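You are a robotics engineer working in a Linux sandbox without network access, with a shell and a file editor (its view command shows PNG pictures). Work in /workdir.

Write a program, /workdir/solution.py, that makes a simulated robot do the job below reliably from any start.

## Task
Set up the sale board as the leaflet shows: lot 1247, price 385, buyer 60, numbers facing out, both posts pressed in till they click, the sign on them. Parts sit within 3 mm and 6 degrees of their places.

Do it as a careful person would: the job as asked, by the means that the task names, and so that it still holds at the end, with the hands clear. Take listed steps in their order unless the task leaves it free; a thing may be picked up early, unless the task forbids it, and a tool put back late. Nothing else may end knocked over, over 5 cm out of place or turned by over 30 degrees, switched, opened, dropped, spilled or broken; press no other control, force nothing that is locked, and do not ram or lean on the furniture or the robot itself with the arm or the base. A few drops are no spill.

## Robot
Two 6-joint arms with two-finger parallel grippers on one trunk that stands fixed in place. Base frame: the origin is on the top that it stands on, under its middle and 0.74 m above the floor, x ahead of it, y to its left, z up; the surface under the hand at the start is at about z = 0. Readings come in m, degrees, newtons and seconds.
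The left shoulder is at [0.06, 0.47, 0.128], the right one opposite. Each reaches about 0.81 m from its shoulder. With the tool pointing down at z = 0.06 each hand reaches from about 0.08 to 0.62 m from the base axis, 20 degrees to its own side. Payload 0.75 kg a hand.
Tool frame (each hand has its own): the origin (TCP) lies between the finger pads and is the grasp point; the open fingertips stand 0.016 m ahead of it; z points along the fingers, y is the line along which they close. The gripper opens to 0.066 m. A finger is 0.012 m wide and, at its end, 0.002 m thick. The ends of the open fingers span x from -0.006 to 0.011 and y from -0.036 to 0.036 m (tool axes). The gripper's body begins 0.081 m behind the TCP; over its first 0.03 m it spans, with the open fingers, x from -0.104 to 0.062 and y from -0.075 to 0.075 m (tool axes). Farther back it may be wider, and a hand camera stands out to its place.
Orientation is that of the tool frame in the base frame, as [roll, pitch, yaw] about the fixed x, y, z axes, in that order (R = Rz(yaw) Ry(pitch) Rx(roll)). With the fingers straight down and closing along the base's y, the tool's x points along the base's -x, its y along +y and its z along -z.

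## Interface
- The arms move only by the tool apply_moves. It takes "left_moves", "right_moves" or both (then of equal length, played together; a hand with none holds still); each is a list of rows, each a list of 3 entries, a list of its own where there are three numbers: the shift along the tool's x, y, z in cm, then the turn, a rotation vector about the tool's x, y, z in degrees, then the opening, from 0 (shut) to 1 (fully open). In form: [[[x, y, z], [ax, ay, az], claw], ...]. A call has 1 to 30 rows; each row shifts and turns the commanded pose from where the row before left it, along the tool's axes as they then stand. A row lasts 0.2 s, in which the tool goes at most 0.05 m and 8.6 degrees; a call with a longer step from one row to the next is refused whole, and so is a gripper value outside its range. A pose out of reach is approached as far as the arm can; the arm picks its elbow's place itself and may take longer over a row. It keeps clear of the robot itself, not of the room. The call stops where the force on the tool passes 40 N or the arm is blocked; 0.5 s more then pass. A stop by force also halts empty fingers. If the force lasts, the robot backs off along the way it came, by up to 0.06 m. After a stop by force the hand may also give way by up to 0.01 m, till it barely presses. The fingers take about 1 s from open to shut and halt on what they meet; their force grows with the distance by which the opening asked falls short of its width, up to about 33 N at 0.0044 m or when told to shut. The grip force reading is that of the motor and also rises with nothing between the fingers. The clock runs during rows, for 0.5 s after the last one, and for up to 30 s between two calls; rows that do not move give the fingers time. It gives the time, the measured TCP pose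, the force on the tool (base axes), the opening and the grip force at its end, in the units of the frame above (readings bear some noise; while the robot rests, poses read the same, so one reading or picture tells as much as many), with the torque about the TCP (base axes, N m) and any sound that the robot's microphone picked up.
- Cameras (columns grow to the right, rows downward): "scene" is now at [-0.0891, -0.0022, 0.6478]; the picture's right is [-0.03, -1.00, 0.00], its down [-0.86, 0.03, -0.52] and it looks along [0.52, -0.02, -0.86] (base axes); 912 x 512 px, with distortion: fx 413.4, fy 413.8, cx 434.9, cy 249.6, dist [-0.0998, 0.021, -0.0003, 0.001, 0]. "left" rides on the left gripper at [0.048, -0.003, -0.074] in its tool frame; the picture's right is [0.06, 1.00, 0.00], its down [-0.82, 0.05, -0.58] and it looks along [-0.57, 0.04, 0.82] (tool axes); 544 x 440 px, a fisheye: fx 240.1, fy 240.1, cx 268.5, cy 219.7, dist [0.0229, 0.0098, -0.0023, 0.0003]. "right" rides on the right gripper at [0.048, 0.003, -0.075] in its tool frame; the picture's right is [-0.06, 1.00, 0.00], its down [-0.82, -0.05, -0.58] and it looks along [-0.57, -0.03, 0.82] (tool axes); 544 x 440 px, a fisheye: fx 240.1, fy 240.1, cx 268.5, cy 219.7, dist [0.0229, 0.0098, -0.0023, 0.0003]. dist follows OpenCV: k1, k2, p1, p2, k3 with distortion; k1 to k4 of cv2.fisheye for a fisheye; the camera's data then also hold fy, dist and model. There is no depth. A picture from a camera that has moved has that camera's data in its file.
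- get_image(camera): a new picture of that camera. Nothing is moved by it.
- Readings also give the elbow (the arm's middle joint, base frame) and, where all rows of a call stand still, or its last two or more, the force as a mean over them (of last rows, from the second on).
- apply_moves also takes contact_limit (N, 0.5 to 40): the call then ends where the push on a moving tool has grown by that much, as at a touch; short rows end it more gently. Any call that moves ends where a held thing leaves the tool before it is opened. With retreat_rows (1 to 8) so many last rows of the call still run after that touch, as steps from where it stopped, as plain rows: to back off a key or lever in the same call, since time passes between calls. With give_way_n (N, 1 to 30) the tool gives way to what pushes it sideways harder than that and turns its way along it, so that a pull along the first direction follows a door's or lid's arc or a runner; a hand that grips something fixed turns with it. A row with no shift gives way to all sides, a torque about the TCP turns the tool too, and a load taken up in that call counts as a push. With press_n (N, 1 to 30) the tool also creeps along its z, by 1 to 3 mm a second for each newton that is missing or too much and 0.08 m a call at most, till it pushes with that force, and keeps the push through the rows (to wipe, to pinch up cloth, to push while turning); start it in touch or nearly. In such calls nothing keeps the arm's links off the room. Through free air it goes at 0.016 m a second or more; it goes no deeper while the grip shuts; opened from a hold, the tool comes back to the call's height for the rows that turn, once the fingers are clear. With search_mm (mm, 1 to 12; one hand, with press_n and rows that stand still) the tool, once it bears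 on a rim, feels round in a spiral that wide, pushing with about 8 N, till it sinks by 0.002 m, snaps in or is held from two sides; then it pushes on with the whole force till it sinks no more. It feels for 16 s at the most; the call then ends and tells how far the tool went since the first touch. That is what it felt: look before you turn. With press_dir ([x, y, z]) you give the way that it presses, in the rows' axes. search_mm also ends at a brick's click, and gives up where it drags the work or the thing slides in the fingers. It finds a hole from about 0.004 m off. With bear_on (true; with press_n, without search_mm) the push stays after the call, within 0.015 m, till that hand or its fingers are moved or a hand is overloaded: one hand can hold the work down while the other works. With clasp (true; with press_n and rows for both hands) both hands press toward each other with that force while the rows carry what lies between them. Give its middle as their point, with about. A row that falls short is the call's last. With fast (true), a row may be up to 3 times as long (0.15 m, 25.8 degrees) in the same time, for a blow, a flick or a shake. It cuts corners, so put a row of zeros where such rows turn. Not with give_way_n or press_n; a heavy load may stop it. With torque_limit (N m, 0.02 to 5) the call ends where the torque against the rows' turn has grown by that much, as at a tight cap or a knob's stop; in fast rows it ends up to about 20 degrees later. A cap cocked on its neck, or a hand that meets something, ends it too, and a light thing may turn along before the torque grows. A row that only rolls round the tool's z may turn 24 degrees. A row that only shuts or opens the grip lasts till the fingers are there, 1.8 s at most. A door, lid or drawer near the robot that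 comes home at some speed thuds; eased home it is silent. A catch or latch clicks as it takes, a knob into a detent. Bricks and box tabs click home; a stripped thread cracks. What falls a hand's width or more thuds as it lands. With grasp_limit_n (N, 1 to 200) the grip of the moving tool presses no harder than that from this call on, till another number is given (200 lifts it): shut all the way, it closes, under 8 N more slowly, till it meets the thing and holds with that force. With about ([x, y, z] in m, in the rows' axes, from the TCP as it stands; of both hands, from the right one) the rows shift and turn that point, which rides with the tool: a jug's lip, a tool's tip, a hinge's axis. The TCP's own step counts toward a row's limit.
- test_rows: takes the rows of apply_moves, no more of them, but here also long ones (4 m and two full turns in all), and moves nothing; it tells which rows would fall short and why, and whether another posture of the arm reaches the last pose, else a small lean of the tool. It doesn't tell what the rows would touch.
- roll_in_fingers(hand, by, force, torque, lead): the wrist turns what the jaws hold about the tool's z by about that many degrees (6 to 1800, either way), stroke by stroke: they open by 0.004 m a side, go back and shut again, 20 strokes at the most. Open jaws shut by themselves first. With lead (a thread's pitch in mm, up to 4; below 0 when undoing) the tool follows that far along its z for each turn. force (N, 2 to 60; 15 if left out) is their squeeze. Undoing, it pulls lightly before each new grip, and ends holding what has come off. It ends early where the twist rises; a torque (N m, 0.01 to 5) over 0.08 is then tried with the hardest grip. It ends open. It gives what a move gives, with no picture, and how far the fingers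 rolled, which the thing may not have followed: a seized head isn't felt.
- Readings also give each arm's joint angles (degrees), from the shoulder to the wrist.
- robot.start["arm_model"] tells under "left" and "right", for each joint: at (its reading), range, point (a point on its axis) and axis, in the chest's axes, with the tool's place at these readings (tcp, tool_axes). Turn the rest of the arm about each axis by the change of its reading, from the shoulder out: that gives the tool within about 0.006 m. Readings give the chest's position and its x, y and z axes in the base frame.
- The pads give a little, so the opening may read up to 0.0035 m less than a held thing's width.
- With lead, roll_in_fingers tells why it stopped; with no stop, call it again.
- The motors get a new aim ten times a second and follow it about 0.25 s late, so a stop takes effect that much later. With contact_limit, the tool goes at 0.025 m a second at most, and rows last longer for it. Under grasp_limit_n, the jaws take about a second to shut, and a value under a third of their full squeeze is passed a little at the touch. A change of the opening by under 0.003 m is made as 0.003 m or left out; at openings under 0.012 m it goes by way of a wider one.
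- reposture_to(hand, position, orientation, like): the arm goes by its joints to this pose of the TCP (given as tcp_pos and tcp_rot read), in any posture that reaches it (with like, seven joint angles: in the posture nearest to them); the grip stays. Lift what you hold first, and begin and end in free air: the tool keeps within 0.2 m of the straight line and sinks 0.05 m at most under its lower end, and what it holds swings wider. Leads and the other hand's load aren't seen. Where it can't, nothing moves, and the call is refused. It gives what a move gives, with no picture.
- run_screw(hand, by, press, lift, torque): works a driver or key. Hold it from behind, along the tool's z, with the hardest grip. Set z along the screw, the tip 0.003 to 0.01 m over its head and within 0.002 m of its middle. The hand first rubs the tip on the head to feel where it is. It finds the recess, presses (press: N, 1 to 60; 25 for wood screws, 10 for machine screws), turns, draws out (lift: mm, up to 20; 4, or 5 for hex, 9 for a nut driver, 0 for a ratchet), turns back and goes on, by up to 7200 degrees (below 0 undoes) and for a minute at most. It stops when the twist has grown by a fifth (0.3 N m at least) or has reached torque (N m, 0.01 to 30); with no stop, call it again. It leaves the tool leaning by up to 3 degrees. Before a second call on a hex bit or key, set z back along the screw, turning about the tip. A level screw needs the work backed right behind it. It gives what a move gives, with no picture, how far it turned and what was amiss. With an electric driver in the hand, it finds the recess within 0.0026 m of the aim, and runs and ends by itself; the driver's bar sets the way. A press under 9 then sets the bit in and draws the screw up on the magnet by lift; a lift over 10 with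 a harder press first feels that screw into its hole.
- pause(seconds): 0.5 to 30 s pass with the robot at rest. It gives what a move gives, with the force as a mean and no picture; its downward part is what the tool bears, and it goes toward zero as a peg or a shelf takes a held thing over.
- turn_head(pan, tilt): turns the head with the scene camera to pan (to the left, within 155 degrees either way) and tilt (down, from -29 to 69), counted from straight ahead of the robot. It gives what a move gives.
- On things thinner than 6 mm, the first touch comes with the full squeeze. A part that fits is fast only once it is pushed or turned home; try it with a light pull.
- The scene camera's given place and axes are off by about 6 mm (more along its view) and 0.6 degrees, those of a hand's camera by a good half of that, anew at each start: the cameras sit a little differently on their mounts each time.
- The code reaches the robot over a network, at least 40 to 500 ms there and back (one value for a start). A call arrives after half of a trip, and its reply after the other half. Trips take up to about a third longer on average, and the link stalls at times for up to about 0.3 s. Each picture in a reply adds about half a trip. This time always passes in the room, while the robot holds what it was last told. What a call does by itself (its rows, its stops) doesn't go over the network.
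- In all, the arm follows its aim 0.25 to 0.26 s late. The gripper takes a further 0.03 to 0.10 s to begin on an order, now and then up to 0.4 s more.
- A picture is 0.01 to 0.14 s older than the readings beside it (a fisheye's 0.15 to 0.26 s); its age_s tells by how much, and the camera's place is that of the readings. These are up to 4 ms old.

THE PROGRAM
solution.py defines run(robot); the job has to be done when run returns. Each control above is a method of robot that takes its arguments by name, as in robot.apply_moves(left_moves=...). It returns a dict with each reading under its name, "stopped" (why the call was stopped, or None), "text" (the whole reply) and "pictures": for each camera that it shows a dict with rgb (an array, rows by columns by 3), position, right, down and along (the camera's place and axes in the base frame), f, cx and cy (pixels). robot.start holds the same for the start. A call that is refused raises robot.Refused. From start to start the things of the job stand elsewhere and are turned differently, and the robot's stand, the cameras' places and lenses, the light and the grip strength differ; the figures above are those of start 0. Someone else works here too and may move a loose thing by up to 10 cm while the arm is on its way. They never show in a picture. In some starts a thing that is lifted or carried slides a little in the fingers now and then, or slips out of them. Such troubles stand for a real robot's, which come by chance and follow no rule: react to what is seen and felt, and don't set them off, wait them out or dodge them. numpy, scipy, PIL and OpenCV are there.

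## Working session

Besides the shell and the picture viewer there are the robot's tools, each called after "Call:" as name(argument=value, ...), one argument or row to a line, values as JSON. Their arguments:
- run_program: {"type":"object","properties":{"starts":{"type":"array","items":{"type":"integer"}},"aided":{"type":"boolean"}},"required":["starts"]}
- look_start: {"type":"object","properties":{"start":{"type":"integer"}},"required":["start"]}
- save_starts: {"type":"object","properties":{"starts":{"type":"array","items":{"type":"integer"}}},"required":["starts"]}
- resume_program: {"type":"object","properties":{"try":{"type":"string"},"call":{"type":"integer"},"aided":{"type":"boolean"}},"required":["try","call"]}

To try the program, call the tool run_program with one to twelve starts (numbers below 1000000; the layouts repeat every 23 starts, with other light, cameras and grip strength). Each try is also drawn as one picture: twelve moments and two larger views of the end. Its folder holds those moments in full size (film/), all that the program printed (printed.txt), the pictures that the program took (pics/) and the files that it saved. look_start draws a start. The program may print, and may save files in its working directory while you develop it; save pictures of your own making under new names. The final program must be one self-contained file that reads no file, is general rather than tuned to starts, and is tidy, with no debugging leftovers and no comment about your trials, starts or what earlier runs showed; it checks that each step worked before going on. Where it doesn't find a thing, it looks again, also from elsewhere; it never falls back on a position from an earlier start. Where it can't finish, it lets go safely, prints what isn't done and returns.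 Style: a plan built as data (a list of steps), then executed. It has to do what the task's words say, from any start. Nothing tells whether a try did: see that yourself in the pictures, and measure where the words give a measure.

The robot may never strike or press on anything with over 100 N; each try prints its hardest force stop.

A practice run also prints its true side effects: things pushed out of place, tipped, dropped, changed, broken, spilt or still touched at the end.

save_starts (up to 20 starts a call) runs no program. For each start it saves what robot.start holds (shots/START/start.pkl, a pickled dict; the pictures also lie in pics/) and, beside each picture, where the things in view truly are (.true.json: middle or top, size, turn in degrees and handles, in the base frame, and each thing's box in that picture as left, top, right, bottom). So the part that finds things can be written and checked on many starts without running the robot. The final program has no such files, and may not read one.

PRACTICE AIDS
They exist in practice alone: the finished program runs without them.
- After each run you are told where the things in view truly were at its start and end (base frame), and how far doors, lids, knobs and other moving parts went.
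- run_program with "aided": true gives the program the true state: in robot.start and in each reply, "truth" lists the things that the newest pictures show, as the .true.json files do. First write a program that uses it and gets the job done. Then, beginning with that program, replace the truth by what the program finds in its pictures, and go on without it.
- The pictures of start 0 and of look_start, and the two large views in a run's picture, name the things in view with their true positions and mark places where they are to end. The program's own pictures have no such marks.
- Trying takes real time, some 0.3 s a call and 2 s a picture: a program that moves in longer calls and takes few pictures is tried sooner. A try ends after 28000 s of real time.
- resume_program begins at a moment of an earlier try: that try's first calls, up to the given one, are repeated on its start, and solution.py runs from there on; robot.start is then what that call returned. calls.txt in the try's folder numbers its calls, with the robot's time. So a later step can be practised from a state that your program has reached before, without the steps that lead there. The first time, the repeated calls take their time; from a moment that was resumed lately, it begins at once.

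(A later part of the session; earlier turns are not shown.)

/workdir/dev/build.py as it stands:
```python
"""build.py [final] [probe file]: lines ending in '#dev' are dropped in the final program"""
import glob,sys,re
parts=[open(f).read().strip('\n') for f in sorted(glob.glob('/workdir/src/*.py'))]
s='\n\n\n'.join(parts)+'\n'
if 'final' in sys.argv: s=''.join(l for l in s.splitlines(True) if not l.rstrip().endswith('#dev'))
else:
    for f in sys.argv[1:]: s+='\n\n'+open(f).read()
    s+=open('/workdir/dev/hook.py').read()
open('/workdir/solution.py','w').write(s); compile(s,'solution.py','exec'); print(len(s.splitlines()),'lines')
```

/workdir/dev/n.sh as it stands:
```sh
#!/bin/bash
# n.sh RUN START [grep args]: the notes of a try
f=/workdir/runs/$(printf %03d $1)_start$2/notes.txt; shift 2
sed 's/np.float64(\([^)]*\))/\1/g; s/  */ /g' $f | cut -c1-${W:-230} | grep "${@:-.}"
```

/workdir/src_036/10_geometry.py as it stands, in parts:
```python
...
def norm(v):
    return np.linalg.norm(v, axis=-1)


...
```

Call:
run_program(
  starts=[1000,1001,1002,1003,1004,1005,1006,1007,1008,1009,1010,1011],
)

```text
start 1000: the program ran to its end; ended at 737 s after 396 calls; force stops 0; side effects: none; picture: runs/036_start1000/film.png
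truly, at the start (base frame, m): stepped board middle [0.318, -0.069, 0.066], turned 87.0 degrees; figure three block middle [0.155, -0.16, 0.028], turned -170.0 degrees; figure one block middle [0.525, 0.154, 0.028], turned 8.0 degrees; figure zero block middle [0.136, 0.202, 0.028], turned 100.0 degrees; figure seven block middle [0.129, -0.065, 0.028], turned -63.0 degrees; figure five block middle [0.151, 0.051, 0.028], turned -50.0 degrees; figure four block middle [0.389, -0.297, 0.028], turned 169.0 degrees; figure six block middle [0.287, -0.402, 0.028], turned -158.0 degrees; figure eight block middle [0.205, -0.416, 0.028], turned 98.0 degrees; figure two block middle [0.316, -0.3, 0.028], turned -106.0 degrees; red sign middle [0.31, 0.287, 0.025], turned -91.0 degrees; brass post middle [0.234, -0.273, 0.052], turned -77.0 degrees; brass post middle [0.247, -0.328, 0.052], turned -77.0 degrees; post holder middle [0.24, -0.3, 0.012], turned -77.0 degrees; outer cheek middle [0.312, 0.653, 0.015], turned -90.0 degrees; leaflet middle [0.546, -0.38, 0.133], turned -88.0 degrees
truly, at the end (base frame, m): stepped board middle [0.318, -0.069, 0.066], turned 87.0 degrees; figure three block middle [0.343, -0.046, 0.074], turned 87.0 degrees; figure one block middle [0.285, -0.09, 0.112], turned 87.0 degrees; figure zero block middle [0.404, 0.047, 0.036], turned 87.0 degrees; figure seven block middle [0.292, 0.054, 0.112], turned 87.0 degrees; figure five block middle [0.348, 0.05, 0.074], turned 86.0 degrees; figure four block middle [0.291, 0.005, 0.112], turned 87.0 degrees; figure six block middle [0.402, -0.001, 0.036], turned 87.0 degrees; figure eight block middle [0.346, 0.002, 0.074], turned 87.0 degrees; figure two block middle [0.287, -0.043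, 0.112], turned 87.0 degrees; red sign middle [0.234, -0.064, 0.173], turned -93.0 degrees; brass post middle [0.228, -0.185, 0.121], turned 117.0 degrees; brass post middle [0.241, 0.055, 0.121], turned -139.0 degrees; post holder middle [0.239, -0.301, 0.012], turned -78.0 degrees; middle cheek middle [0.215, 0.659, 0.014], turned -90.0 degrees; outer cheek middle [0.312, 0.653, 0.015], turned -90.0 degrees
At the 5 of the price: the left hand was held up on its way.
The sale board is set up.

start 1001: the program ran to its end; ended at 972 s after 477 calls; force stops 0; side effects: none; picture: runs/036_start1001/film.png
truly, at the start (base frame, m): stepped board middle [0.356, -0.046, 0.066], turned 3.0 degrees; figure three block middle [0.225, 0.24, 0.028], turned -140.0 degrees; figure one block middle [0.366, 0.316, 0.028], turned 74.0 degrees; figure zero block middle [0.302, 0.421, 0.028], turned 7.0 degrees; figure seven block middle [0.035, 0.227, 0.028], turned -10.0 degrees; figure five block middle [0.13, 0.329, 0.028], turned 150.0 degrees; figure four block middle [0.429, -0.382, 0.028], turned -108.0 degrees; figure six block middle [0.099, -0.294, 0.028], turned -106.0 degrees; figure eight block middle [0.232, -0.478, 0.028], turned -34.0 degrees; figure two block middle [0.315, -0.203, 0.028], turned -84.0 degrees; red sign middle [0.491, 0.252, 0.025], turned -60.0 degrees; brass post middle [0.296, -0.338, 0.052], turned -88.0 degrees; brass post middle [0.298, -0.394, 0.052], turned -88.0 degrees; post holder middle [0.297, -0.366, 0.012], turned -88.0 degrees; leaflet middle [0.598, -0.388, 0.133], turned -89.0 degrees; figure nine block middle [0.305, 0.273, 0.028], turned -87.0 degrees
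truly, at the end (base frame, m): stepped board middle [0.356, -0.045, 0.066], turned 3.0 degrees; figure three block middle [0.382, -0.068, 0.074], turned 3.0 degrees; figure one block middle [0.331, -0.014, 0.112], turned 3.0 degrees; figure zero block middle [0.48, -0.12, 0.036], turned 3.0 degrees; figure seven block middle [0.475, -0.007, 0.112], turned 3.0 degrees; figure five block middle [0.478, -0.064, 0.074], turned 3.0 degrees; figure four block middle [0.427, -0.01, 0.112], turned 3.0 degrees; figure six block middle [0.432, -0.122, 0.036], turned 3.0 degrees; figure eight block middle [0.43, -0.066, 0.074], turned 3.0 degrees; figure two block middle [0.379, -0.013, 0.112], turned 3.0 degrees; red sign middle [0.351, 0.039, 0.173], turned 3.0 degrees; brass post middle [0.472, 0.044, 0.121], turned 0.0 degrees; brass post middle [0.232, 0.032, 0.121], turned -116.0 degrees; post holder middle [0.296, -0.367, 0.012], turned -89.0 degrees; figure nine block middle [0.305, 0.273, 0.028], turned -87.0 degrees; dome nut middle [0.135, 0.635, 0.011], turned -56.0 degrees
At the right post: the post has stayed behind.
The sale board is set up.

start 1002: the program ran to its end; ended at 798 s after 411 calls; force stops 0; side effects: none; picture: runs/036_start1002/film.png
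truly, at the start (base frame, m): stepped board middle [0.299, -0.084, 0.066], turned -88.0 degrees; figure three block middle [0.365, 0.197, 0.028], turned -92.0 degrees; figure one block middle [0.295, 0.325, 0.028], turned -91.0 degrees; figure zero block middle [0.187, 0.303, 0.028], turned 93.0 degrees; figure seven block middle [0.142, 0.178, 0.028], turned -167.0 degrees; figure five block middle [0.305, 0.134, 0.028], turned 95.0 degrees; figure four block middle [0.166, -0.348, 0.028], turned 148.0 degrees; figure six block middle [0.215, -0.288, 0.028], turned 90.0 degrees; figure eight block middle [0.481, -0.187, 0.028], turned 32.0 degrees; figure two block middle [0.126, -0.168, 0.028], turned 140.0 degrees; red sign middle [0.52, 0.198, 0.025], turned -79.0 degrees; brass post middle [0.297, -0.303, 0.052], turned -77.0 degrees; brass post middle [0.31, -0.357, 0.052], turned -77.0 degrees; leaflet middle [0.585, -0.445, 0.133], turned -92.0 degrees; post holder middle [0.303, -0.33, 0.012], turned -77.0 degrees; outer cheek middle [0.362, 0.653, 0.015], turned -90.0 degrees
truly, at the end (base frame, m): stepped board middle [0.299, -0.084, 0.066], turned -88.0 degrees; figure three block middle [0.276, -0.11, 0.074], turned -88.0 degrees; figure one block middle [0.331, -0.061, 0.112], turned -88.0 degrees; figure zero block middle [0.223, -0.207, 0.036], turned -89.0 degrees; figure seven block middle [0.335, -0.205, 0.112], turned -89.0 degrees; figure five block middle [0.278, -0.206, 0.074], turned -88.0 degrees; figure four block middle [0.333, -0.156, 0.112], turned -89.0 degrees; figure six block middle [0.221, -0.159, 0.036], turned -88.0 degrees; figure eight block middle [0.277, -0.158, 0.074], turned -88.0 degrees; figure two block middle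 [0.331, -0.109, 0.112], turned -88.0 degrees; red sign middle [0.382, -0.082, 0.173], turned -88.0 degrees; brass post middle [0.379, 0.038, 0.121], turned -88.0 degrees; brass post middle [0.387, -0.202, 0.121], turned 63.0 degrees; post holder middle [0.302, -0.33, 0.012], turned -78.0 degrees; dome nut middle [0.135, 0.585, 0.011], turned -56.0 degrees; middle cheek middle [0.265, 0.658, 0.014], turned -90.0 degrees
The sale board is set up.

start 1003: the program ran to its end; ended at 894 s after 453 calls; force stops 0; side effects: none; picture: runs/036_start1003/film.png
truly, at the start (base frame, m): stepped board middle [0.409, -0.026, 0.066], turned 157.0 degrees; figure three block middle [0.083, 0.239, 0.028], turned -100.0 degrees; figure one block middle [0.147, 0.068, 0.028], turned -98.0 degrees; figure zero block middle [0.144, 0.126, 0.028], turned 178.0 degrees; figure seven block middle [0.24, 0.3, 0.028], turned 9.0 degrees; figure five block middle [0.144, 0.357, 0.028], turned 177.0 degrees; figure four block middle [0.424, -0.507, 0.028], turned -27.0 degrees; figure six block middle [0.357, -0.285, 0.028], turned 79.0 degrees; figure eight block middle [0.182, -0.178, 0.028], turned 27.0 degrees; figure two block middle [0.391, -0.362, 0.028], turned -71.0 degrees; red sign middle [0.458, 0.31, 0.025], turned -33.0 degrees; brass post middle [0.171, -0.362, 0.052], turned -52.0 degrees; brass post middle [0.206, -0.406, 0.052], turned -52.0 degrees; post holder middle [0.188, -0.384, 0.012], turned -52.0 degrees; figure nine block middle [0.305, 0.273, 0.028], turned -87.0 degrees; middle cheek middle [0.265, 0.709, 0.014], turned -90.0 degrees
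truly, at the end (base frame, m): stepped board middle [0.409, -0.026, 0.066], turned 157.0 degrees; figure three block middle [0.395, 0.007, 0.074], turned 158.0 degrees; figure one block middle [0.418, -0.064, 0.112], turned 157.0 degrees; figure zero block middle [0.327, 0.095, 0.036], turned 158.0 degrees; figure seven block middle [0.284, -0.008, 0.112], turned 158.0 degrees; figure five block middle [0.306, 0.043, 0.074], turned 157.0 degrees; figure four block middle [0.329, -0.028, 0.112], turned 157.0 degrees; figure six block middle [0.372, 0.077, 0.036], turned 157.0 degrees; figure eight block middle [0.35, 0.025, 0.074], turned 158.0 degrees; figure two block middle [0.374, -0.046, 0.112], turned 158.0 degrees; red sign middle [0.376, -0.103, 0.173], turned 158.0 degrees; brass post middle [0.266, -0.057, 0.121], turned -128.0 degrees; brass post middle [0.487, -0.149, 0.121], turned 143.0 degrees; post holder middle [0.188, -0.384, 0.012], turned -52.0 degrees; figure nine block middle [0.305, 0.273, 0.028], turned -87.0 degrees; dome nut middle [0.135, 0.635, 0.011], turned -56.0 degrees
The sale board is set up.

start 1004: the program ran to its end; ended at 752 s after 412 calls; force stops 0; side effects: none; picture: runs/036_start1004/film.png
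truly, at the start (base frame, m): stepped board middle [0.376, -0.097, 0.066], turned -83.0 degrees; figure three block middle [0.418, 0.129, 0.028], turned -138.0 degrees; figure one block middle [0.077, 0.186, 0.028], turned 98.0 degrees; figure zero block middle [0.249, 0.159, 0.028], turned 154.0 degrees; figure seven block middle [0.208, 0.288, 0.028], turned 146.0 degrees; figure five block middle [0.145, 0.069, 0.028], turned -82.0 degrees; figure four block middle [0.194, -0.176, 0.028], turned -27.0 degrees; figure six block middle [0.089, -0.006, 0.028], turned 45.0 degrees; figure eight block middle [0.422, -0.382, 0.028], turned -26.0 degrees; figure two block middle [0.177, -0.103, 0.028], turned 27.0 degrees; red sign middle [0.472, 0.338, 0.025], turned 93.0 degrees; brass post middle [0.284, -0.332, 0.052], turned -110.0 degrees; brass post middle [0.265, -0.384, 0.052], turned -110.0 degrees; post holder middle [0.275, -0.358, 0.012], turned -110.0 degrees; leaflet middle [0.622, -0.366, 0.133], turned -90.0 degrees; figure nine block middle [0.305, 0.273, 0.028], turned -87.0 degrees
truly, at the end (base frame, m): stepped board middle [0.376, -0.097, 0.066], turned -83.0 degrees; figure three block middle [0.355, -0.125, 0.074], turned -83.0 degrees; figure one block middle [0.405, -0.071, 0.112], turned -83.0 degrees; figure zero block middle [0.31, -0.227, 0.036], turned -83.0 degrees; figure seven block middle [0.421, -0.214, 0.112], turned -83.0 degrees; figure five block middle [0.366, -0.22, 0.074], turned -84.0 degrees; figure four block middle [0.416, -0.166, 0.112], turned -83.0 degrees; figure six block middle [0.305, -0.179, 0.036], turned -84.0 degrees; figure eight block middle [0.36, -0.172, 0.074], turned -83.0 degrees; figure two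 block middle [0.41, -0.119, 0.112], turned -83.0 degrees; red sign middle [0.459, -0.087, 0.173], turned -83.0 degrees; brass post middle [0.445, 0.032, 0.121], turned 159.0 degrees; brass post middle [0.473, -0.206, 0.121], turned 51.0 degrees; post holder middle [0.275, -0.358, 0.012], turned -111.0 degrees; figure nine block middle [0.305, 0.273, 0.028], turned -87.0 degrees; dome nut middle [0.135, 0.635, 0.011], turned -56.0 degrees
The sale board is set up.

start 1005: the program ran to its end; ended at 811 s after 379 calls; force stops 0; side effects: none; picture: runs/036_start1005/film.png
truly, at the start (base frame, m): stepped board middle [0.241, -0.071, 0.066], turned 91.0 degrees; figure three block middle [0.582, 0.146, 0.028], turned -73.0 degrees; figure one block middle [0.212, 0.233, 0.028], turned 6.0 degrees; figure zero block middle [0.082, 0.104, 0.028], turned -42.0 degrees; figure seven block middle [0.381, -0.118, 0.028], turned 96.0 degrees; figure five block middle [0.247, 0.182, 0.028], turned 165.0 degrees; figure four block middle [0.359, -0.287, 0.028], turned 79.0 degrees; figure six block middle [0.193, -0.283, 0.028], turned -156.0 degrees; figure eight block middle [0.221, -0.407, 0.028], turned -83.0 degrees; figure two block middle [0.11, -0.287, 0.028], turned 88.0 degrees; red sign middle [0.245, 0.37, 0.025], turned -160.0 degrees; brass post middle [0.338, -0.372, 0.052], turned -107.0 degrees; brass post middle [0.322, -0.426, 0.052], turned -107.0 degrees; post holder middle [0.33, -0.399, 0.012], turned -107.0 degrees; figure nine block middle [0.305, 0.273, 0.028], turned -87.0 degrees; leaflet middle [0.548, -0.331, 0.133], turned -86.0 degrees
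truly, at the end (base frame, m): stepped board middle [0.241, -0.071, 0.066], turned 91.0 degrees; figure three block middle [0.265, -0.046, 0.074], turned 90.0 degrees; figure one block middle [0.209, -0.095, 0.112], turned 90.0 degrees; figure zero block middle [0.32, 0.051, 0.036], turned 91.0 degrees; figure seven block middle [0.208, 0.049, 0.112], turned 91.0 degrees; figure five block middle [0.264, 0.051, 0.074], turned 91.0 degrees; figure four block middle [0.209, 0.001, 0.112], turned 90.0 degrees; figure six block middle [0.32, 0.003, 0.036], turned 91.0 degrees; figure eight block middle [0.265, 0.002, 0.074], turned 91.0 degrees; figure two block middle [0.209, -0.046, 0.112], turned 91.0 degrees; red sign middle [0.157, -0.072, 0.173], turned -90.0 degrees; brass post middle [0.159, -0.192, 0.121], turned 46.0 degrees; brass post middle [0.156, 0.048, 0.121], turned -75.0 degrees; post holder middle [0.329, -0.399, 0.012], turned -107.0 degrees; figure nine block middle [0.305, 0.273, 0.028], turned -87.0 degrees; dome nut middle [0.135, 0.635, 0.011], turned -56.0 degrees
The sale board is set up.

start 1006: the program ran to its end; ended at 836 s after 411 calls; force stops 0; side effects: none; picture: runs/036_start1006/film.png
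truly, at the start (base frame, m): stepped board middle [0.294, 0.03, 0.066], turned -95.0 degrees; figure three block middle [0.11, 0.025, 0.028], turned 42.0 degrees; figure one block middle [0.318, 0.461, 0.028], turned 121.0 degrees; figure zero block middle [0.41, 0.244, 0.028], turned -54.0 degrees; figure seven block middle [0.194, 0.324, 0.028], turned 59.0 degrees; figure five block middle [0.121, 0.19, 0.028], turned 121.0 degrees; figure four block middle [0.398, -0.213, 0.028], turned 77.0 degrees; figure six block middle [0.144, -0.319, 0.028], turned -27.0 degrees; figure eight block middle [0.294, -0.188, 0.028], turned -38.0 degrees; figure two block middle [0.162, -0.264, 0.028], turned 162.0 degrees; red sign middle [0.518, 0.303, 0.025], turned 81.0 degrees; brass post middle [0.278, -0.281, 0.052], turned -122.0 degrees; brass post middle [0.248, -0.329, 0.052], turned -122.0 degrees; leaflet middle [0.571, -0.325, 0.133], turned -91.0 degrees; post holder middle [0.263, -0.305, 0.012], turned -122.0 degrees; figure nine block middle [0.255, 0.323, 0.028], turned -87.0 degrees
truly, at the end (base frame, m): stepped board middle [0.294, 0.03, 0.066], turned -95.0 degrees; figure three block middle [0.267, 0.008, 0.074], turned -95.0 degrees; figure one block middle [0.327, 0.05, 0.112], turned -94.0 degrees; figure zero block middle [0.204, -0.083, 0.036], turned -95.0 degrees; figure seven block middle [0.315, -0.092, 0.112], turned -94.0 degrees; figure five block middle [0.26, -0.088, 0.074], turned -94.0 degrees; figure four block middle [0.32, -0.045, 0.112], turned -95.0 degrees; figure six block middle [0.208, -0.037, 0.036], turned -95.0 degrees; figure eight block middle [0.263, -0.041, 0.074], turned -95.0 degrees; figure two block middle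 [0.324, 0.003, 0.112], turned -95.0 degrees; red sign middle [0.377, 0.025, 0.173], turned -95.0 degrees; brass post middle [0.387, 0.143, 0.121], turned 145.0 degrees; brass post middle [0.368, -0.096, 0.121], turned -49.0 degrees; figure nine block middle [0.255, 0.323, 0.028], turned -87.0 degrees; post holder middle [0.263, -0.305, 0.012], turned -122.0 degrees; dome nut middle [0.085, 0.685, 0.011], turned -56.0 degrees
The sale board is set up.

start 1007: the program ran to its end; ended at 769 s after 459 calls; force stops 0; side effects: none; picture: runs/036_start1007/film.png
truly, at the start (base frame, m): stepped board middle [0.339, -0.044, 0.066], turned -101.0 degrees; figure three block middle [0.081, 0.037, 0.028], turned 19.0 degrees; figure one block middle [0.167, 0.102, 0.028], turned -67.0 degrees; figure zero block middle [0.083, 0.148, 0.028], turned -25.0 degrees; figure seven block middle [0.273, 0.391, 0.028], turned -37.0 degrees; figure five block middle [0.159, 0.261, 0.028], turned 92.0 degrees; figure four block middle [0.417, -0.322, 0.028], turned -133.0 degrees; figure six block middle [0.169, -0.336, 0.028], turned -131.0 degrees; figure eight block middle [0.05, -0.09, 0.028], turned 106.0 degrees; figure two block middle [0.168, -0.266, 0.028], turned 12.0 degrees; red sign middle [0.543, 0.355, 0.025], turned -79.0 degrees; brass post middle [0.341, -0.303, 0.052], turned -103.0 degrees; brass post middle [0.328, -0.358, 0.052], turned -103.0 degrees; post holder middle [0.334, -0.33, 0.012], turned -103.0 degrees; figure nine block middle [0.305, 0.273, 0.028], turned -87.0 degrees; outer cheek middle [0.362, 0.703, 0.015], turned -90.0 degrees
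truly, at the end (base frame, m): stepped board middle [0.339, -0.044, 0.066], turned -101.0 degrees; figure three block middle [0.312, -0.064, 0.074], turned -101.0 degrees; figure one block middle [0.376, -0.026, 0.112], turned -101.0 degrees; figure zero block middle [0.238, -0.148, 0.036], turned -101.0 degrees; figure seven block middle [0.349, -0.169, 0.112], turned -101.0 degrees; figure five block middle [0.294, -0.158, 0.074], turned -101.0 degrees; figure four block middle [0.357, -0.122, 0.112], turned -101.0 degrees; figure six block middle [0.247, -0.101, 0.036], turned -101.0 degrees; figure eight block middle [0.302, -0.111, 0.074], turned -101.0 degrees; figure two block middle [0.366, -0.075, 0.112], turned -101.0 degrees; red sign middle [0.422, -0.058, 0.173], turned -101.0 degrees; brass post middle [0.444, 0.059, 0.121], turned 138.0 degrees; brass post middle [0.4, -0.177, 0.121], turned -26.0 degrees; post holder middle [0.334, -0.33, 0.012], turned -103.0 degrees; figure nine block middle [0.305, 0.273, 0.028], turned -87.0 degrees; dome nut middle [0.135, 0.635, 0.011], turned -56.0 degrees
The sale board is set up.

start 1008: the program ran to its end; ended at 899 s after 447 calls; force stops 0; side effects: none; picture: runs/036_start1008/film.png
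truly, at the start (base frame, m): stepped board middle [0.293, -0.074, 0.066], turned 177.0 degrees; figure three block middle [0.565, 0.082, 0.028], turned 16.0 degrees; figure one block middle [0.277, 0.152, 0.028], turned 20.0 degrees; figure zero block middle [0.274, 0.078, 0.028], turned 24.0 degrees; figure seven block middle [0.222, 0.334, 0.028], turned -19.0 degrees; figure five block middle [0.148, 0.363, 0.028], turned -160.0 degrees; figure four block middle [0.207, -0.246, 0.028], turned 42.0 degrees; figure six block middle [0.386, -0.214, 0.028], turned -161.0 degrees; figure eight block middle [0.323, -0.519, 0.028], turned -136.0 degrees; figure two block middle [0.36, -0.437, 0.028], turned 32.0 degrees; red sign middle [0.382, 0.292, 0.025], turned -87.0 degrees; brass post middle [0.206, -0.344, 0.052], turned -117.0 degrees; brass post middle [0.18, -0.394, 0.052], turned -117.0 degrees; post holder middle [0.193, -0.369, 0.012], turned -117.0 degrees; outer cheek middle [0.362, 0.653, 0.015], turned -90.0 degrees; plate rest middle [0.315, 0.655, 0.006], turned -90.0 degrees
truly, at the end (base frame, m): stepped board middle [0.293, -0.074, 0.066], turned 177.0 degrees; figure three block middle [0.269, -0.048, 0.074], turned 177.0 degrees; figure one block middle [0.314, -0.107, 0.112], turned 177.0 degrees; figure zero block middle [0.175, 0.012, 0.036], turned 177.0 degrees; figure seven block middle [0.171, -0.1, 0.112], turned 177.0 degrees; figure five block middle [0.173, -0.044, 0.074], turned 178.0 degrees; figure four block middle [0.218, -0.103, 0.112], turned 178.0 degrees; figure six block middle [0.223, 0.009, 0.036], turned 178.0 degrees; figure eight block middle [0.221, -0.047, 0.074], turned 178.0 degrees; figure two block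 middle [0.267, -0.105, 0.112], turned 178.0 degrees; red sign middle [0.29, -0.157, 0.173], turned 177.0 degrees; brass post middle [0.409, -0.163, 0.121], turned 57.0 degrees; brass post middle [0.17, -0.152, 0.121], turned 162.0 degrees; post holder middle [0.193, -0.369, 0.012], turned -117.0 degrees; dome nut middle [0.135, 0.585, 0.011], turned -56.0 degrees; middle cheek middle [0.265, 0.659, 0.014], turned -90.0 degrees
At the 3 of the price: the board has moved.
The sale board is set up.

start 1009: the program ran to its end; ended at 857 s after 457 calls; force stops 0; side effects: none; picture: runs/036_start1009/film.png
truly, at the start (base frame, m): stepped board middle [0.269, -0.056, 0.066], turned 3.0 degrees; figure three block middle [0.22, 0.282, 0.028], turned 83.0 degrees; figure one block middle [0.118, 0.353, 0.028], turned -66.0 degrees; figure zero block middle [0.036, 0.172, 0.028], turned 31.0 degrees; figure seven block middle [0.284, 0.317, 0.028], turned 51.0 degrees; figure five block middle [0.343, 0.299, 0.028], turned 49.0 degrees; figure four block middle [0.398, -0.364, 0.028], turned -66.0 degrees; figure six block middle [0.295, -0.249, 0.028], turned 69.0 degrees; figure eight block middle [0.358, -0.203, 0.028], turned -122.0 degrees; figure two block middle [0.065, -0.235, 0.028], turned -7.0 degrees; red sign middle [0.414, 0.133, 0.025], turned 14.0 degrees; brass post middle [0.224, -0.33, 0.052], turned -66.0 degrees; brass post middle [0.246, -0.382, 0.052], turned -66.0 degrees; leaflet middle [0.563, -0.447, 0.133], turned -89.0 degrees; outer cheek middle [0.312, 0.653, 0.015], turned -90.0 degrees; post holder middle [0.235, -0.356, 0.012], turned -66.0 degrees
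truly, at the end (base frame, m): stepped board middle [0.269, -0.056, 0.066], turned 3.0 degrees; figure three block middle [0.295, -0.079, 0.074], turned 3.0 degrees; figure one block middle [0.244, -0.025, 0.112], turned 3.0 degrees; figure zero block middle [0.393, -0.131, 0.036], turned 3.0 degrees; figure seven block middle [0.388, -0.018, 0.112], turned 3.0 degrees; figure five block middle [0.391, -0.075, 0.074], turned 3.0 degrees; figure four block middle [0.341, -0.021, 0.112], turned 3.0 degrees; figure six block middle [0.346, -0.133, 0.036], turned 3.0 degrees; figure eight block middle [0.343, -0.077, 0.074], turned 3.0 degrees; figure two block middle [0.292, -0.024, 0.112], turned 3.0 degrees; red sign middle [0.264, 0.028, 0.173], turned -177.0 degrees; brass post middle [0.145, 0.021, 0.121], turned -12.0 degrees; brass post middle [0.385, 0.034, 0.121], turned -112.0 degrees; post holder middle [0.235, -0.357, 0.012], turned -66.0 degrees; middle cheek middle [0.215, 0.658, 0.014], turned -90.0 degrees; outer cheek middle [0.312, 0.653, 0.015], turned -90.0 degrees
At the sign: the sign has slipped from the fingers.
The sale board is set up.

start 1010: the program ran to its end; ended at 893 s after 424 calls; force stops 0; side effects: none; picture: runs/036_start1010/film.png
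truly, at the start (base frame, m): stepped board middle [0.393, -0.071, 0.066], turned -88.0 degrees; figure three block middle [0.452, 0.214, 0.028], turned 110.0 degrees; figure one block middle [0.163, 0.069, 0.028], turned 125.0 degrees; figure zero block middle [0.587, 0.252, 0.028], turned 105.0 degrees; figure seven block middle [0.23, 0.04, 0.028], turned 18.0 degrees; figure five block middle [0.171, 0.151, 0.028], turned 166.0 degrees; figure four block middle [0.077, -0.34, 0.028], turned 48.0 degrees; figure six block middle [0.207, -0.197, 0.028], turned 125.0 degrees; figure eight block middle [0.061, -0.12, 0.028], turned -31.0 degrees; figure two block middle [0.401, -0.351, 0.028], turned 25.0 degrees; red sign middle [0.227, 0.437, 0.025], turned 53.0 degrees; brass post middle [0.252, -0.322, 0.052], turned -106.0 degrees; brass post middle [0.236, -0.376, 0.052], turned -106.0 degrees; leaflet middle [0.629, -0.405, 0.133], turned -90.0 degrees; post holder middle [0.244, -0.349, 0.012], turned -106.0 degrees; figure nine block middle [0.305, 0.273, 0.028], turned -87.0 degrees
truly, at the end (base frame, m): stepped board middle [0.393, -0.071, 0.066], turned -88.0 degrees; figure three block middle [0.369, -0.097, 0.074], turned -88.0 degrees; figure one block middle [0.424, -0.046, 0.112], turned -88.0 degrees; figure zero block middle [0.317, -0.195, 0.036], turned -88.0 degrees; figure seven block middle [0.428, -0.191, 0.112], turned -88.0 degrees; figure five block middle [0.372, -0.193, 0.074], turned -88.0 degrees; figure four block middle [0.427, -0.143, 0.112], turned -88.0 degrees; figure six block middle [0.315, -0.147, 0.036], turned -88.0 degrees; figure eight block middle [0.371, -0.145, 0.074], turned -88.0 degrees; figure two block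 middle [0.425, -0.095, 0.112], turned -88.0 degrees; red sign middle [0.477, -0.069, 0.173], turned -88.0 degrees; brass post middle [0.473, 0.052, 0.121], turned 167.0 degrees; brass post middle [0.481, -0.188, 0.121], turned 1.0 degrees; post holder middle [0.243, -0.35, 0.012], turned -107.0 degrees; figure nine block middle [0.305, 0.273, 0.028], turned -87.0 degrees; dome nut middle [0.135, 0.635, 0.011], turned -56.0 degrees
The sale board is set up.

start 1011: the program ran to its end; ended at 749 s after 423 calls; force stops 0; side effects: none; picture: runs/036_start1011/film.png
truly, at the start (base frame, m): stepped board middle [0.359, 0.015, 0.066], turned 99.0 degrees; figure three block middle [0.222, 0.252, 0.028], turned 63.0 degrees; figure one block middle [0.13, 0.106, 0.028], turned 88.0 degrees; figure zero block middle [0.027, 0.311, 0.028], turned -144.0 degrees; figure seven block middle [0.334, 0.387, 0.028], turned 134.0 degrees; figure five block middle [0.244, 0.337, 0.028], turned -93.0 degrees; figure four block middle [0.385, -0.42, 0.028], turned -32.0 degrees; figure six block middle [0.19, -0.369, 0.028], turned 3.0 degrees; figure eight block middle [0.215, -0.206, 0.028], turned -159.0 degrees; figure two block middle [0.276, -0.255, 0.028], turned 119.0 degrees; red sign middle [0.526, 0.265, 0.025], turned -173.0 degrees; brass post middle [0.349, -0.292, 0.052], turned -90.0 degrees; brass post middle [0.35, -0.348, 0.052], turned -90.0 degrees; figure nine block middle [0.305, 0.273, 0.028], turned -87.0 degrees; post holder middle [0.349, -0.32, 0.012], turned -90.0 degrees; leaflet middle [0.617, -0.403, 0.133], turned -91.0 degrees
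truly, at the end (base frame, m): stepped board middle [0.359, 0.015, 0.066], turned 99.0 degrees; figure three block middle [0.378, 0.044, 0.074], turned 99.0 degrees; figure one block middle [0.331, -0.013, 0.112], turned 99.0 degrees; figure zero block middle [0.418, 0.147, 0.036], turned 99.0 degrees; figure seven block middle [0.307, 0.13, 0.112], turned 99.0 degrees; figure five block middle [0.363, 0.139, 0.074], turned 99.0 degrees; figure four block middle [0.315, 0.082, 0.112], turned 99.0 degrees; figure six block middle [0.426, 0.1, 0.036], turned 99.0 degrees; figure eight block middle [0.37, 0.091, 0.074], turned 99.0 degrees; figure two block middle [0.322, 0.034, 0.112], turned 99.0 degrees; red sign middle [0.275, 0.002, 0.173], turned 99.0 degrees; brass post middle [0.295, -0.117, 0.121], turned 115.0 degrees; brass post middle [0.257, 0.12, 0.121], turned -96.0 degrees; figure nine block middle [0.305, 0.273, 0.028], turned -87.0 degrees; post holder middle [0.348, -0.32, 0.012], turned -90.0 degrees; dome nut middle [0.135, 0.635, 0.011], turned -56.0 degrees
The sale board is set up.
```

```bash
cd /workdir; ls runs/036 runs/036_start1000 | head -30; head -c 600 runs/036/printed.txt; ls runs/036_start1000/film; head -5 runs/036_start1000/calls.txt | cut -c1-300; grep -l "truly" -r runs/036* | head
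```

```text
runs/036_start1000:
calls.txt
film
film.png
pics
printed.txt
solution.py
00_0s.png
01_48s.png
02_86s.png
03_134s.png
04_203s.png
05_260s.png
06_363s.png
07_430s.png
08_497s.png
09_583s.png
10_664s.png
11_737s.png
1 0.8 s reposture_to
2 3.1 s apply_moves
3 4.0 s reposture_to
4 7.7 s apply_moves
5 7.9 s get_imagels: cannot access 'runs/036': No such file or directory
head: cannot open 'runs/036/printed.txt' for reading: No such file or directory
```

View /workdir/runs/036_start1008/film.png

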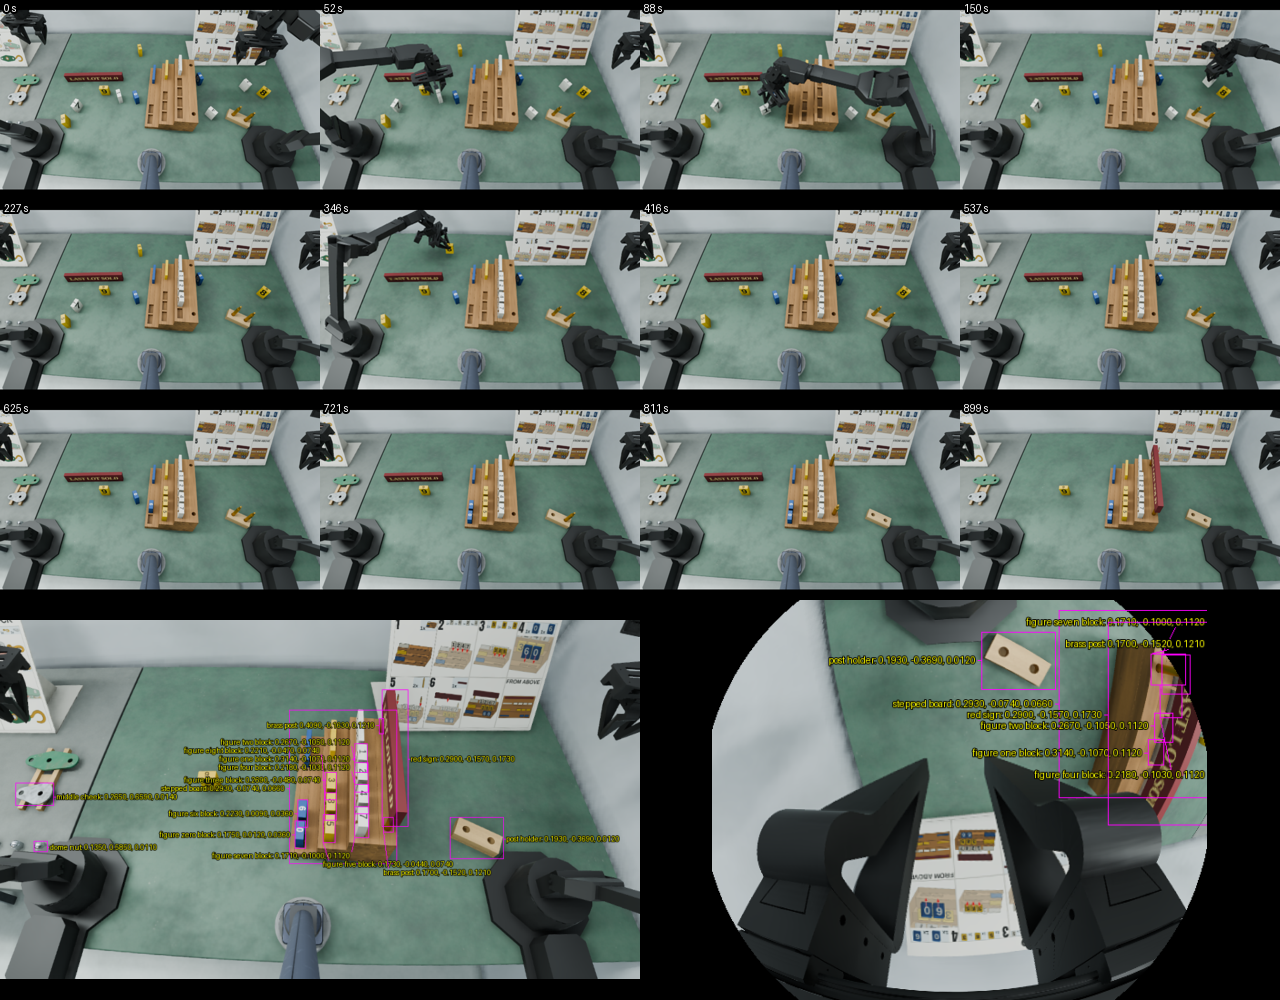

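```bash
cd /workdir/dev; cat > meas.py <<'EOF'
"""meas.py FILE: lines 'start | board | 3 | 1 | 0 | 7 | 5 | 4 | 6 | 8 | 2 | sign | post | post', each 'x y z yaw' in mm/deg"""
import sys,numpy as np
S={'1':(-23,32,112),'2':(25,32,112),'4':(73,32,112),'7':(121,32,112),'3':(25,-24,74),'8':(73,-24,74),'5':(121,-24,74),'6':(73,-80,36),'0':(121,-80,36),'s':(0,84,173)}
for l in open(sys.argv[1]):
    name,*r=l.split('|'); r=[np.array(x.split(),float) for x in r]; b=r[0]; best=None
    for dy in np.linspace(-.5,.5,11):   # the board's yaw is rounded to a degree
        a=np.radians(b[3]+dy); R=np.array([[np.cos(a),np.sin(a)],[-np.sin(a),np.cos(a)]]); e=[]; t=[]
        for k,p in zip('310754682spp',r[1:]):
            q=np.r_[R@(p[:2]-b[:2]),p[2]]; e.append(np.linalg.norm(q-(S[k] if k!='p' else (120*np.sign(q[0]),84,121))))
            m=180 if k=='s' else 360; t.append(0 if k=='p' else abs((p[3]-b[3]+m/2)%m-m/2))
        if best is None or np.mean(e)<best[0]: best=np.mean(e),max(e),max(t)
    print(name,'worst %.1f mm, %.0f deg'%best[1:],'posts z',[p[2] for p in r[-2:]])
EOF
cat > m36.txt <<'EOF'
1000|318 -69 66 87|343 -46 74 87|285 -90 112 87|404 47 36 87|292 54 112 87|348 50 74 86|291 5 112 87|402 -1 36 87|346 2 74 87|287 -43 112 87|234 -64 173 -93|228 -185 121|241 55 121
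1001|356 -45 66 3|382 -68 74 3|331 -14 112 3|480 -120 36 3|475 -7 112 3|478 -64 74 3|427 -10 112 3|432 -122 36 3|430 -66 74 3|379 -13 112 3|351 39 173 3|472 44 121|232 32 121
1002|299 -84 66 -88|276 -110 74 -88|331 -61 112 -88|223 -207 36 -89|335 -205 112 -89|278 -206 74 -88|333 -156 112 -89|221 -159 36 -88|277 -158 74 -88|331 -109 112 -88|382 -82 173 -88|379 38 121|387 -202 121
1003|409 -26 66 157|395 7 74 158|418 -64 112 157|327 95 36 158|284 -8 112 158|306 43 74 157|329 -28 112 157|372 77 36 157|350 25 74 158|374 -46 112 158|376 -103 173 158|266 -57 121|487 -149 121
1004|376 -97 66 -83|355 -125 74 -83|405 -71 112 -83|310 -227 36 -83|421 -214 112 -83|366 -220 74 -84|416 -166 112 -83|305 -179 36 -84|360 -172 74 -83|410 -119 112 -83|459 -87 173 -83|445 32 121|473 -206 121
1005|241 -71 66 91|265 -46 74 90|209 -95 112 90|320 51 36 91|208 49 112 91|264 51 74 91|209 1 112 90|320 3 36 91|265 2 74 91|209 -46 112 91|157 -72 173 -90|159 -192 121|156 48 121
1006|294 30 66 -95|267 8 74 -95|327 50 112 -94|204 -83 36 -95|315 -92 112 -94|260 -88 74 -94|320 -45 112 -95|208 -37 36 -95|263 -41 74 -95|324 3 112 -95|377 25 173 -95|387 143 121|368 -96 121
1007|339 -44 66 -101|312 -64 74 -101|376 -26 112 -101|238 -148 36 -101|349 -169 112 -101|294 -158 74 -101|357 -122 112 -101|247 -101 36 -101|302 -111 74 -101|366 -75 112 -101|422 -58 173 -101|444 59 121|400 -177 121
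1008|293 -74 66 177|269 -48 74 177|314 -107 112 177|175 12 36 177|171 -100 112 177|173 -44 74 178|218 -103 112 178|223 9 36 178|221 -47 74 178|267 -105 112 178|290 -157 173 177|409 -163 121|170 -152 121
1009|269 -56 66 3|295 -79 74 3|244 -25 112 3|393 -131 36 3|388 -18 112 3|391 -75 74 3|341 -21 112 3|346 -133 36 3|343 -77 74 3|292 -24 112 3|264 28 173 -177|145 21 121|385 34 121
1010|393 -71 66 -88|369 -97 74 -88|424 -46 112 -88|317 -195 36 -88|428 -191 112 -88|372 -193 74 -88|427 -143 112 -88|315 -147 36 -88|371 -145 74 -88|425 -95 112 -88|477 -69 173 -88|473 52 121|481 -188 121
1011|359 15 66 99|378 44 74 99|331 -13 112 99|418 147 36 99|307 130 112 99|363 139 74 99|315 82 112 99|426 100 36 99|370 91 74 99|322 34 112 99|275 2 173 99|295 -117 121|257 120 121
EOF
python meas.py m36.txt; cd ..; python dev/build.py
```

```text
1000 worst 1.2 mm, 1 deg posts z [np.float64(121.0), np.float64(121.0)]
1001 worst 1.7 mm, 0 deg posts z [np.float64(121.0), np.float64(121.0)]
1002 worst 1.1 mm, 1 deg posts z [np.float64(121.0), np.float64(121.0)]
1003 worst 1.3 mm, 1 deg posts z [np.float64(121.0), np.float64(121.0)]
1004 worst 1.1 mm, 1 deg posts z [np.float64(121.0), np.float64(121.0)]
1005 worst 1.0 mm, 1 deg posts z [np.float64(121.0), np.float64(121.0)]
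1006 worst 1.9 mm, 1 deg posts z [np.float64(121.0), np.float64(121.0)]
1007 worst 1.8 mm, 0 deg posts z [np.float64(121.0), np.float64(121.0)]
1008 worst 1.1 mm, 1 deg posts z [np.float64(121.0), np.float64(121.0)]
1009 worst 1.3 mm, 0 deg posts z [np.float64(121.0), np.float64(121.0)]
1010 worst 1.0 mm, 0 deg posts z [np.float64(121.0), np.float64(121.0)]
1011 worst 1.5 mm, 0 deg posts z [np.float64(121.0), np.float64(121.0)]
2173 lines
```

Call:
run_program(
  starts=[1000,1008],
  aided=true,
)

```text
start 1000: the program ran to its end; ended at 726 s after 390 calls; force stops 0; side effects: none; picture: runs/037_start1000/film.png
truly, at the start (base frame, m): stepped board middle [0.318, -0.069, 0.066], turned 87.0 degrees; figure three block middle [0.155, -0.16, 0.028], turned -170.0 degrees; figure one block middle [0.525, 0.154, 0.028], turned 8.0 degrees; figure zero block middle [0.136, 0.202, 0.028], turned 100.0 degrees; figure seven block middle [0.129, -0.065, 0.028], turned -63.0 degrees; figure five block middle [0.151, 0.051, 0.028], turned -50.0 degrees; figure four block middle [0.389, -0.297, 0.028], turned 169.0 degrees; figure six block middle [0.287, -0.402, 0.028], turned -158.0 degrees; figure eight block middle [0.205, -0.416, 0.028], turned 98.0 degrees; figure two block middle [0.316, -0.3, 0.028], turned -106.0 degrees; red sign middle [0.31, 0.287, 0.025], turned -91.0 degrees; brass post middle [0.234, -0.273, 0.052], turned -77.0 degrees; brass post middle [0.247, -0.328, 0.052], turned -77.0 degrees; post holder middle [0.24, -0.3, 0.012], turned -77.0 degrees; outer cheek middle [0.312, 0.653, 0.015], turned -90.0 degrees; leaflet middle [0.546, -0.38, 0.133], turned -88.0 degrees
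truly, at the end (base frame, m): stepped board middle [0.318, -0.069, 0.066], turned 87.0 degrees; figure three block middle [0.343, -0.046, 0.074], turned 87.0 degrees; figure one block middle [0.286, -0.091, 0.112], turned 87.0 degrees; figure zero block middle [0.404, 0.048, 0.036], turned 87.0 degrees; figure seven block middle [0.292, 0.053, 0.112], turned 87.0 degrees; figure five block middle [0.348, 0.05, 0.074], turned 87.0 degrees; figure four block middle [0.29, 0.005, 0.112], turned 87.0 degrees; figure six block middle [0.401, -0.001, 0.036], turned 87.0 degrees; figure eight block middle [0.346, 0.002, 0.074], turned 87.0 degrees; figure two block middle [0.287, -0.043, 0.112], turned 87.0 degrees; red sign middle [0.234, -0.064, 0.173], turned -93.0 degrees; brass post middle [0.228, -0.185, 0.121], turned 87.0 degrees; brass post middle [0.241, 0.055, 0.121], turned -139.0 degrees; post holder middle [0.24, -0.3, 0.012], turned -77.0 degrees; middle cheek middle [0.215, 0.659, 0.014], turned -90.0 degrees; outer cheek middle [0.312, 0.653, 0.015], turned -90.0 degrees
The sale board is set up.
calls 391 pictures 138 t 725.3 cpu 99

start 1008: the program ran to its end; ended at 889 s after 449 calls; force stops 0; side effects: none; picture: runs/037_start1008/film.png
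truly, at the start (base frame, m): stepped board middle [0.293, -0.074, 0.066], turned 177.0 degrees; figure three block middle [0.565, 0.082, 0.028], turned 16.0 degrees; figure one block middle [0.277, 0.152, 0.028], turned 20.0 degrees; figure zero block middle [0.274, 0.078, 0.028], turned 24.0 degrees; figure seven block middle [0.222, 0.334, 0.028], turned -19.0 degrees; figure five block middle [0.148, 0.363, 0.028], turned -160.0 degrees; figure four block middle [0.207, -0.246, 0.028], turned 42.0 degrees; figure six block middle [0.386, -0.214, 0.028], turned -161.0 degrees; figure eight block middle [0.323, -0.519, 0.028], turned -136.0 degrees; figure two block middle [0.36, -0.437, 0.028], turned 32.0 degrees; red sign middle [0.382, 0.292, 0.025], turned -87.0 degrees; brass post middle [0.206, -0.344, 0.052], turned -117.0 degrees; brass post middle [0.18, -0.394, 0.052], turned -117.0 degrees; post holder middle [0.193, -0.369, 0.012], turned -117.0 degrees; outer cheek middle [0.362, 0.653, 0.015], turned -90.0 degrees; plate rest middle [0.315, 0.655, 0.006], turned -90.0 degrees
truly, at the end (base frame, m): stepped board middle [0.293, -0.074, 0.066], turned 177.0 degrees; figure three block middle [0.269, -0.048, 0.074], turned 177.0 degrees; figure one block middle [0.314, -0.107, 0.112], turned 177.0 degrees; figure zero block middle [0.175, 0.012, 0.036], turned 177.0 degrees; figure seven block middle [0.17, -0.101, 0.112], turned 178.0 degrees; figure five block middle [0.173, -0.044, 0.074], turned 177.0 degrees; figure four block middle [0.218, -0.102, 0.112], turned 178.0 degrees; figure six block middle [0.223, 0.009, 0.036], turned 177.0 degrees; figure eight block middle [0.221, -0.047, 0.074], turned 178.0 degrees; figure two block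 middle [0.267, -0.105, 0.112], turned 178.0 degrees; red sign middle [0.289, -0.157, 0.173], turned 177.0 degrees; brass post middle [0.409, -0.163, 0.121], turned -18.0 degrees; brass post middle [0.17, -0.152, 0.121], turned 132.0 degrees; post holder middle [0.193, -0.369, 0.012], turned -117.0 degrees; dome nut middle [0.135, 0.585, 0.011], turned -56.0 degrees; middle cheek middle [0.265, 0.659, 0.014], turned -90.0 degrees
The sale board is set up.
calls 450 pictures 158 t 888.3 cpu 99
```

```bash
cd /workdir; cp final_036.py solution.py; d=runs/036_start1008; awk '$2>255 && $2<400' $d/calls.txt | awk '{printf "%s:%s:%s ", $1,$2,substr($4,1,1)}'; echo; ls $d/pics | grep png | sed -n 52,80p | tr '\n' ' '; echo; cat $d/pics/060*.json | head -c 700; echo; cd dev; ./n.sh 37 1008 -A45 -m1 '===== the 3 of' | grep -v '] home' | cut -c1-170
```

```text
118:255.4:a 119:256.6:a 120:258.6:a 121:258.9:g 122:265.8:a 123:266.0:g 124:273.7:a 125:274.0:g 126:276.2:a 127:276.4:g 128:278.2:a 129:280.2:a 130:280.4:g 131:284.4:a 132:284.7:g 133:289.3:a 134:289.6:g 135:291.4:a 136:292.8:a 137:293.1:g 138:296.9:a 139:298.1:a 140:299.5:a 141:301.5:a 142:303.4:a 143:303.7:g 144:310.8:a 145:311.1:g 146:319.3:a 147:321.3:a 148:321.6:g 149:323.6:a 150:323.9:g 151:325.3:a 152:327.3:a 153:327.5:g 154:335.4:a 155:339.4:a 156:339.6:g 157:342.2:a 158:342.5:g 159:346.1:a 160:351.4:a 161:351.7:g 162:358.7:a 163:358.9:g 164:361.1:a 165:362.5:a 166:362.8:g 167:364.5:a 168:365.6:a 169:367.6:a 170:367.9:g 171:371.6:a 172:371.9:g 173:376.2:a 174:376.5:g 175:378.8:a 176:379.0:g 177:380.7:a 178:382.5:a 179:382.7:g 180:386.7:a 181:386.9:g 182:390.5:a 183:390.7:g 184:393.1:a 185:394.5:a 186:395.6:a 187:397.0:a 188:397.2:g 189:399.1:a 190:399.4:g 
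159_right.png 161_right.png 164_right.png 171_right.png 173_scene.png 176_left.png 178_left.png 181_left.png 185_left.png 187_left.png 191_scene.png 193_left.png 196_left.png 200_left.png 203_scene.png 205_left.png 207_left.png 210_left.png 212_left.png 214_left.png 220_left.png 222_left.png 227_left.png 230_scene.png 232_right.png 234_right.png 237_right.png 240_right.png 242_right.png 
{"position": [0.3296, -0.1103, 0.2505], "right": [-0.1089, -0.994, 0.0052], "down": [-0.96, 0.1065, 0.2592], "along": [-0.2581, 0.0233, -0.9658], "f": 240.1, "cx": 268.5, "cy": 219.7, "fy": 240.1, "dist": [0.0229, 0.0098, -0.0023, 0.0003], "model": "fisheye", "age_s": 0.2}
[144 t=290.5] ===== the 3 of the price
[144 t=290.5] plan 8.2 [(0, 'l', 10, 1.1), (3, 'l', 10, 1.1), (3, 'l', 38, 1.2), (1, 'l', 38, 1.4)]
[150 t=305.6] shut yellow 16.7 for 18.0
[152 t=307.6] plan 7.2 [(0, 'l', 480, inf), (2, 'l', 480, 1.1), (2, 'l', 38, 1.2), (1, 'l', 38, 1.4)]
[152 t=307.6] plan 7.2 [(0, 'l', 480, inf), (2, 'l', 480, 1.1), (2, 'l', 38, 1.2), (1, 'l', 38, 1.4)]
[158 t=323.7] lowered to -1.2 1.5 [ 4. -2. 4.]
[161 t=327.1] put yellow [ 0.62 2.22 -0.04 0. 0.05 0.25] (69, 1.0)
[163 t=332.4] ===== the 3 of the price
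[163 t=332.4] plan 2.6 [(0, 'l', 38, 1.1), (1, 'l', 38, 1.4)]
[169 t=347.6] shut yellow 38.8 for 40.0
[171 t=349.6] plan 0.4 [(0, 'l', 480, 0.1), (1, 'l', 480, 0.4)]
[180 t=372.0] entered 5.5 [-0.1 0.2]
[181 t=373.6] lowered to -0.7 3 [-4. 6. 4.]
[184 t=376.9] put yellow [-0.1 0.37 -0.05 -0.15 -0.6 -0.24] (66, 1.0)
[186 t=383.3] ===== the 8 of the price
[186 t=383.3] plan 1.7 [(0, 'r', 22, 0.0), (1, 'r', 22, 1.7)]
[191 t=394.4] shut yellow 16.7 for 18.0
[193 t=396.2] plan 1.8 [(0, 'r', 480, 0.0), (1, 'r', 480, 1.8)]
[201 t=419.3] touched 3.6 [0.4 0.2]
[202 t=420.5] entered 7.3 [ 0.4 -0.6]
[203 t=421.8] lowered to -0.4 3 [-3. -6. 6.]
[206 t=426.0] put yellow [-0.21 -0.02 0.07 0.49 -0.21 -0.42] (60, 0.95)
[209 t=435.2] ===== the 5 of the price
[209 t=435.2] plan 9.8 [(0, 'l', 54, 1.5), (2, 'l', 54, 1.7), (2, 'l', 8, 0.4), (1, 'l', 8, 2.7)]
[209 t=435.2] plan 9.4 [(0, 'l', 54, 1.5), (135, 'l', 54, 1.5), (135, 'l', 8, 0.2), (1, 'l', 8, 2.7)]
```

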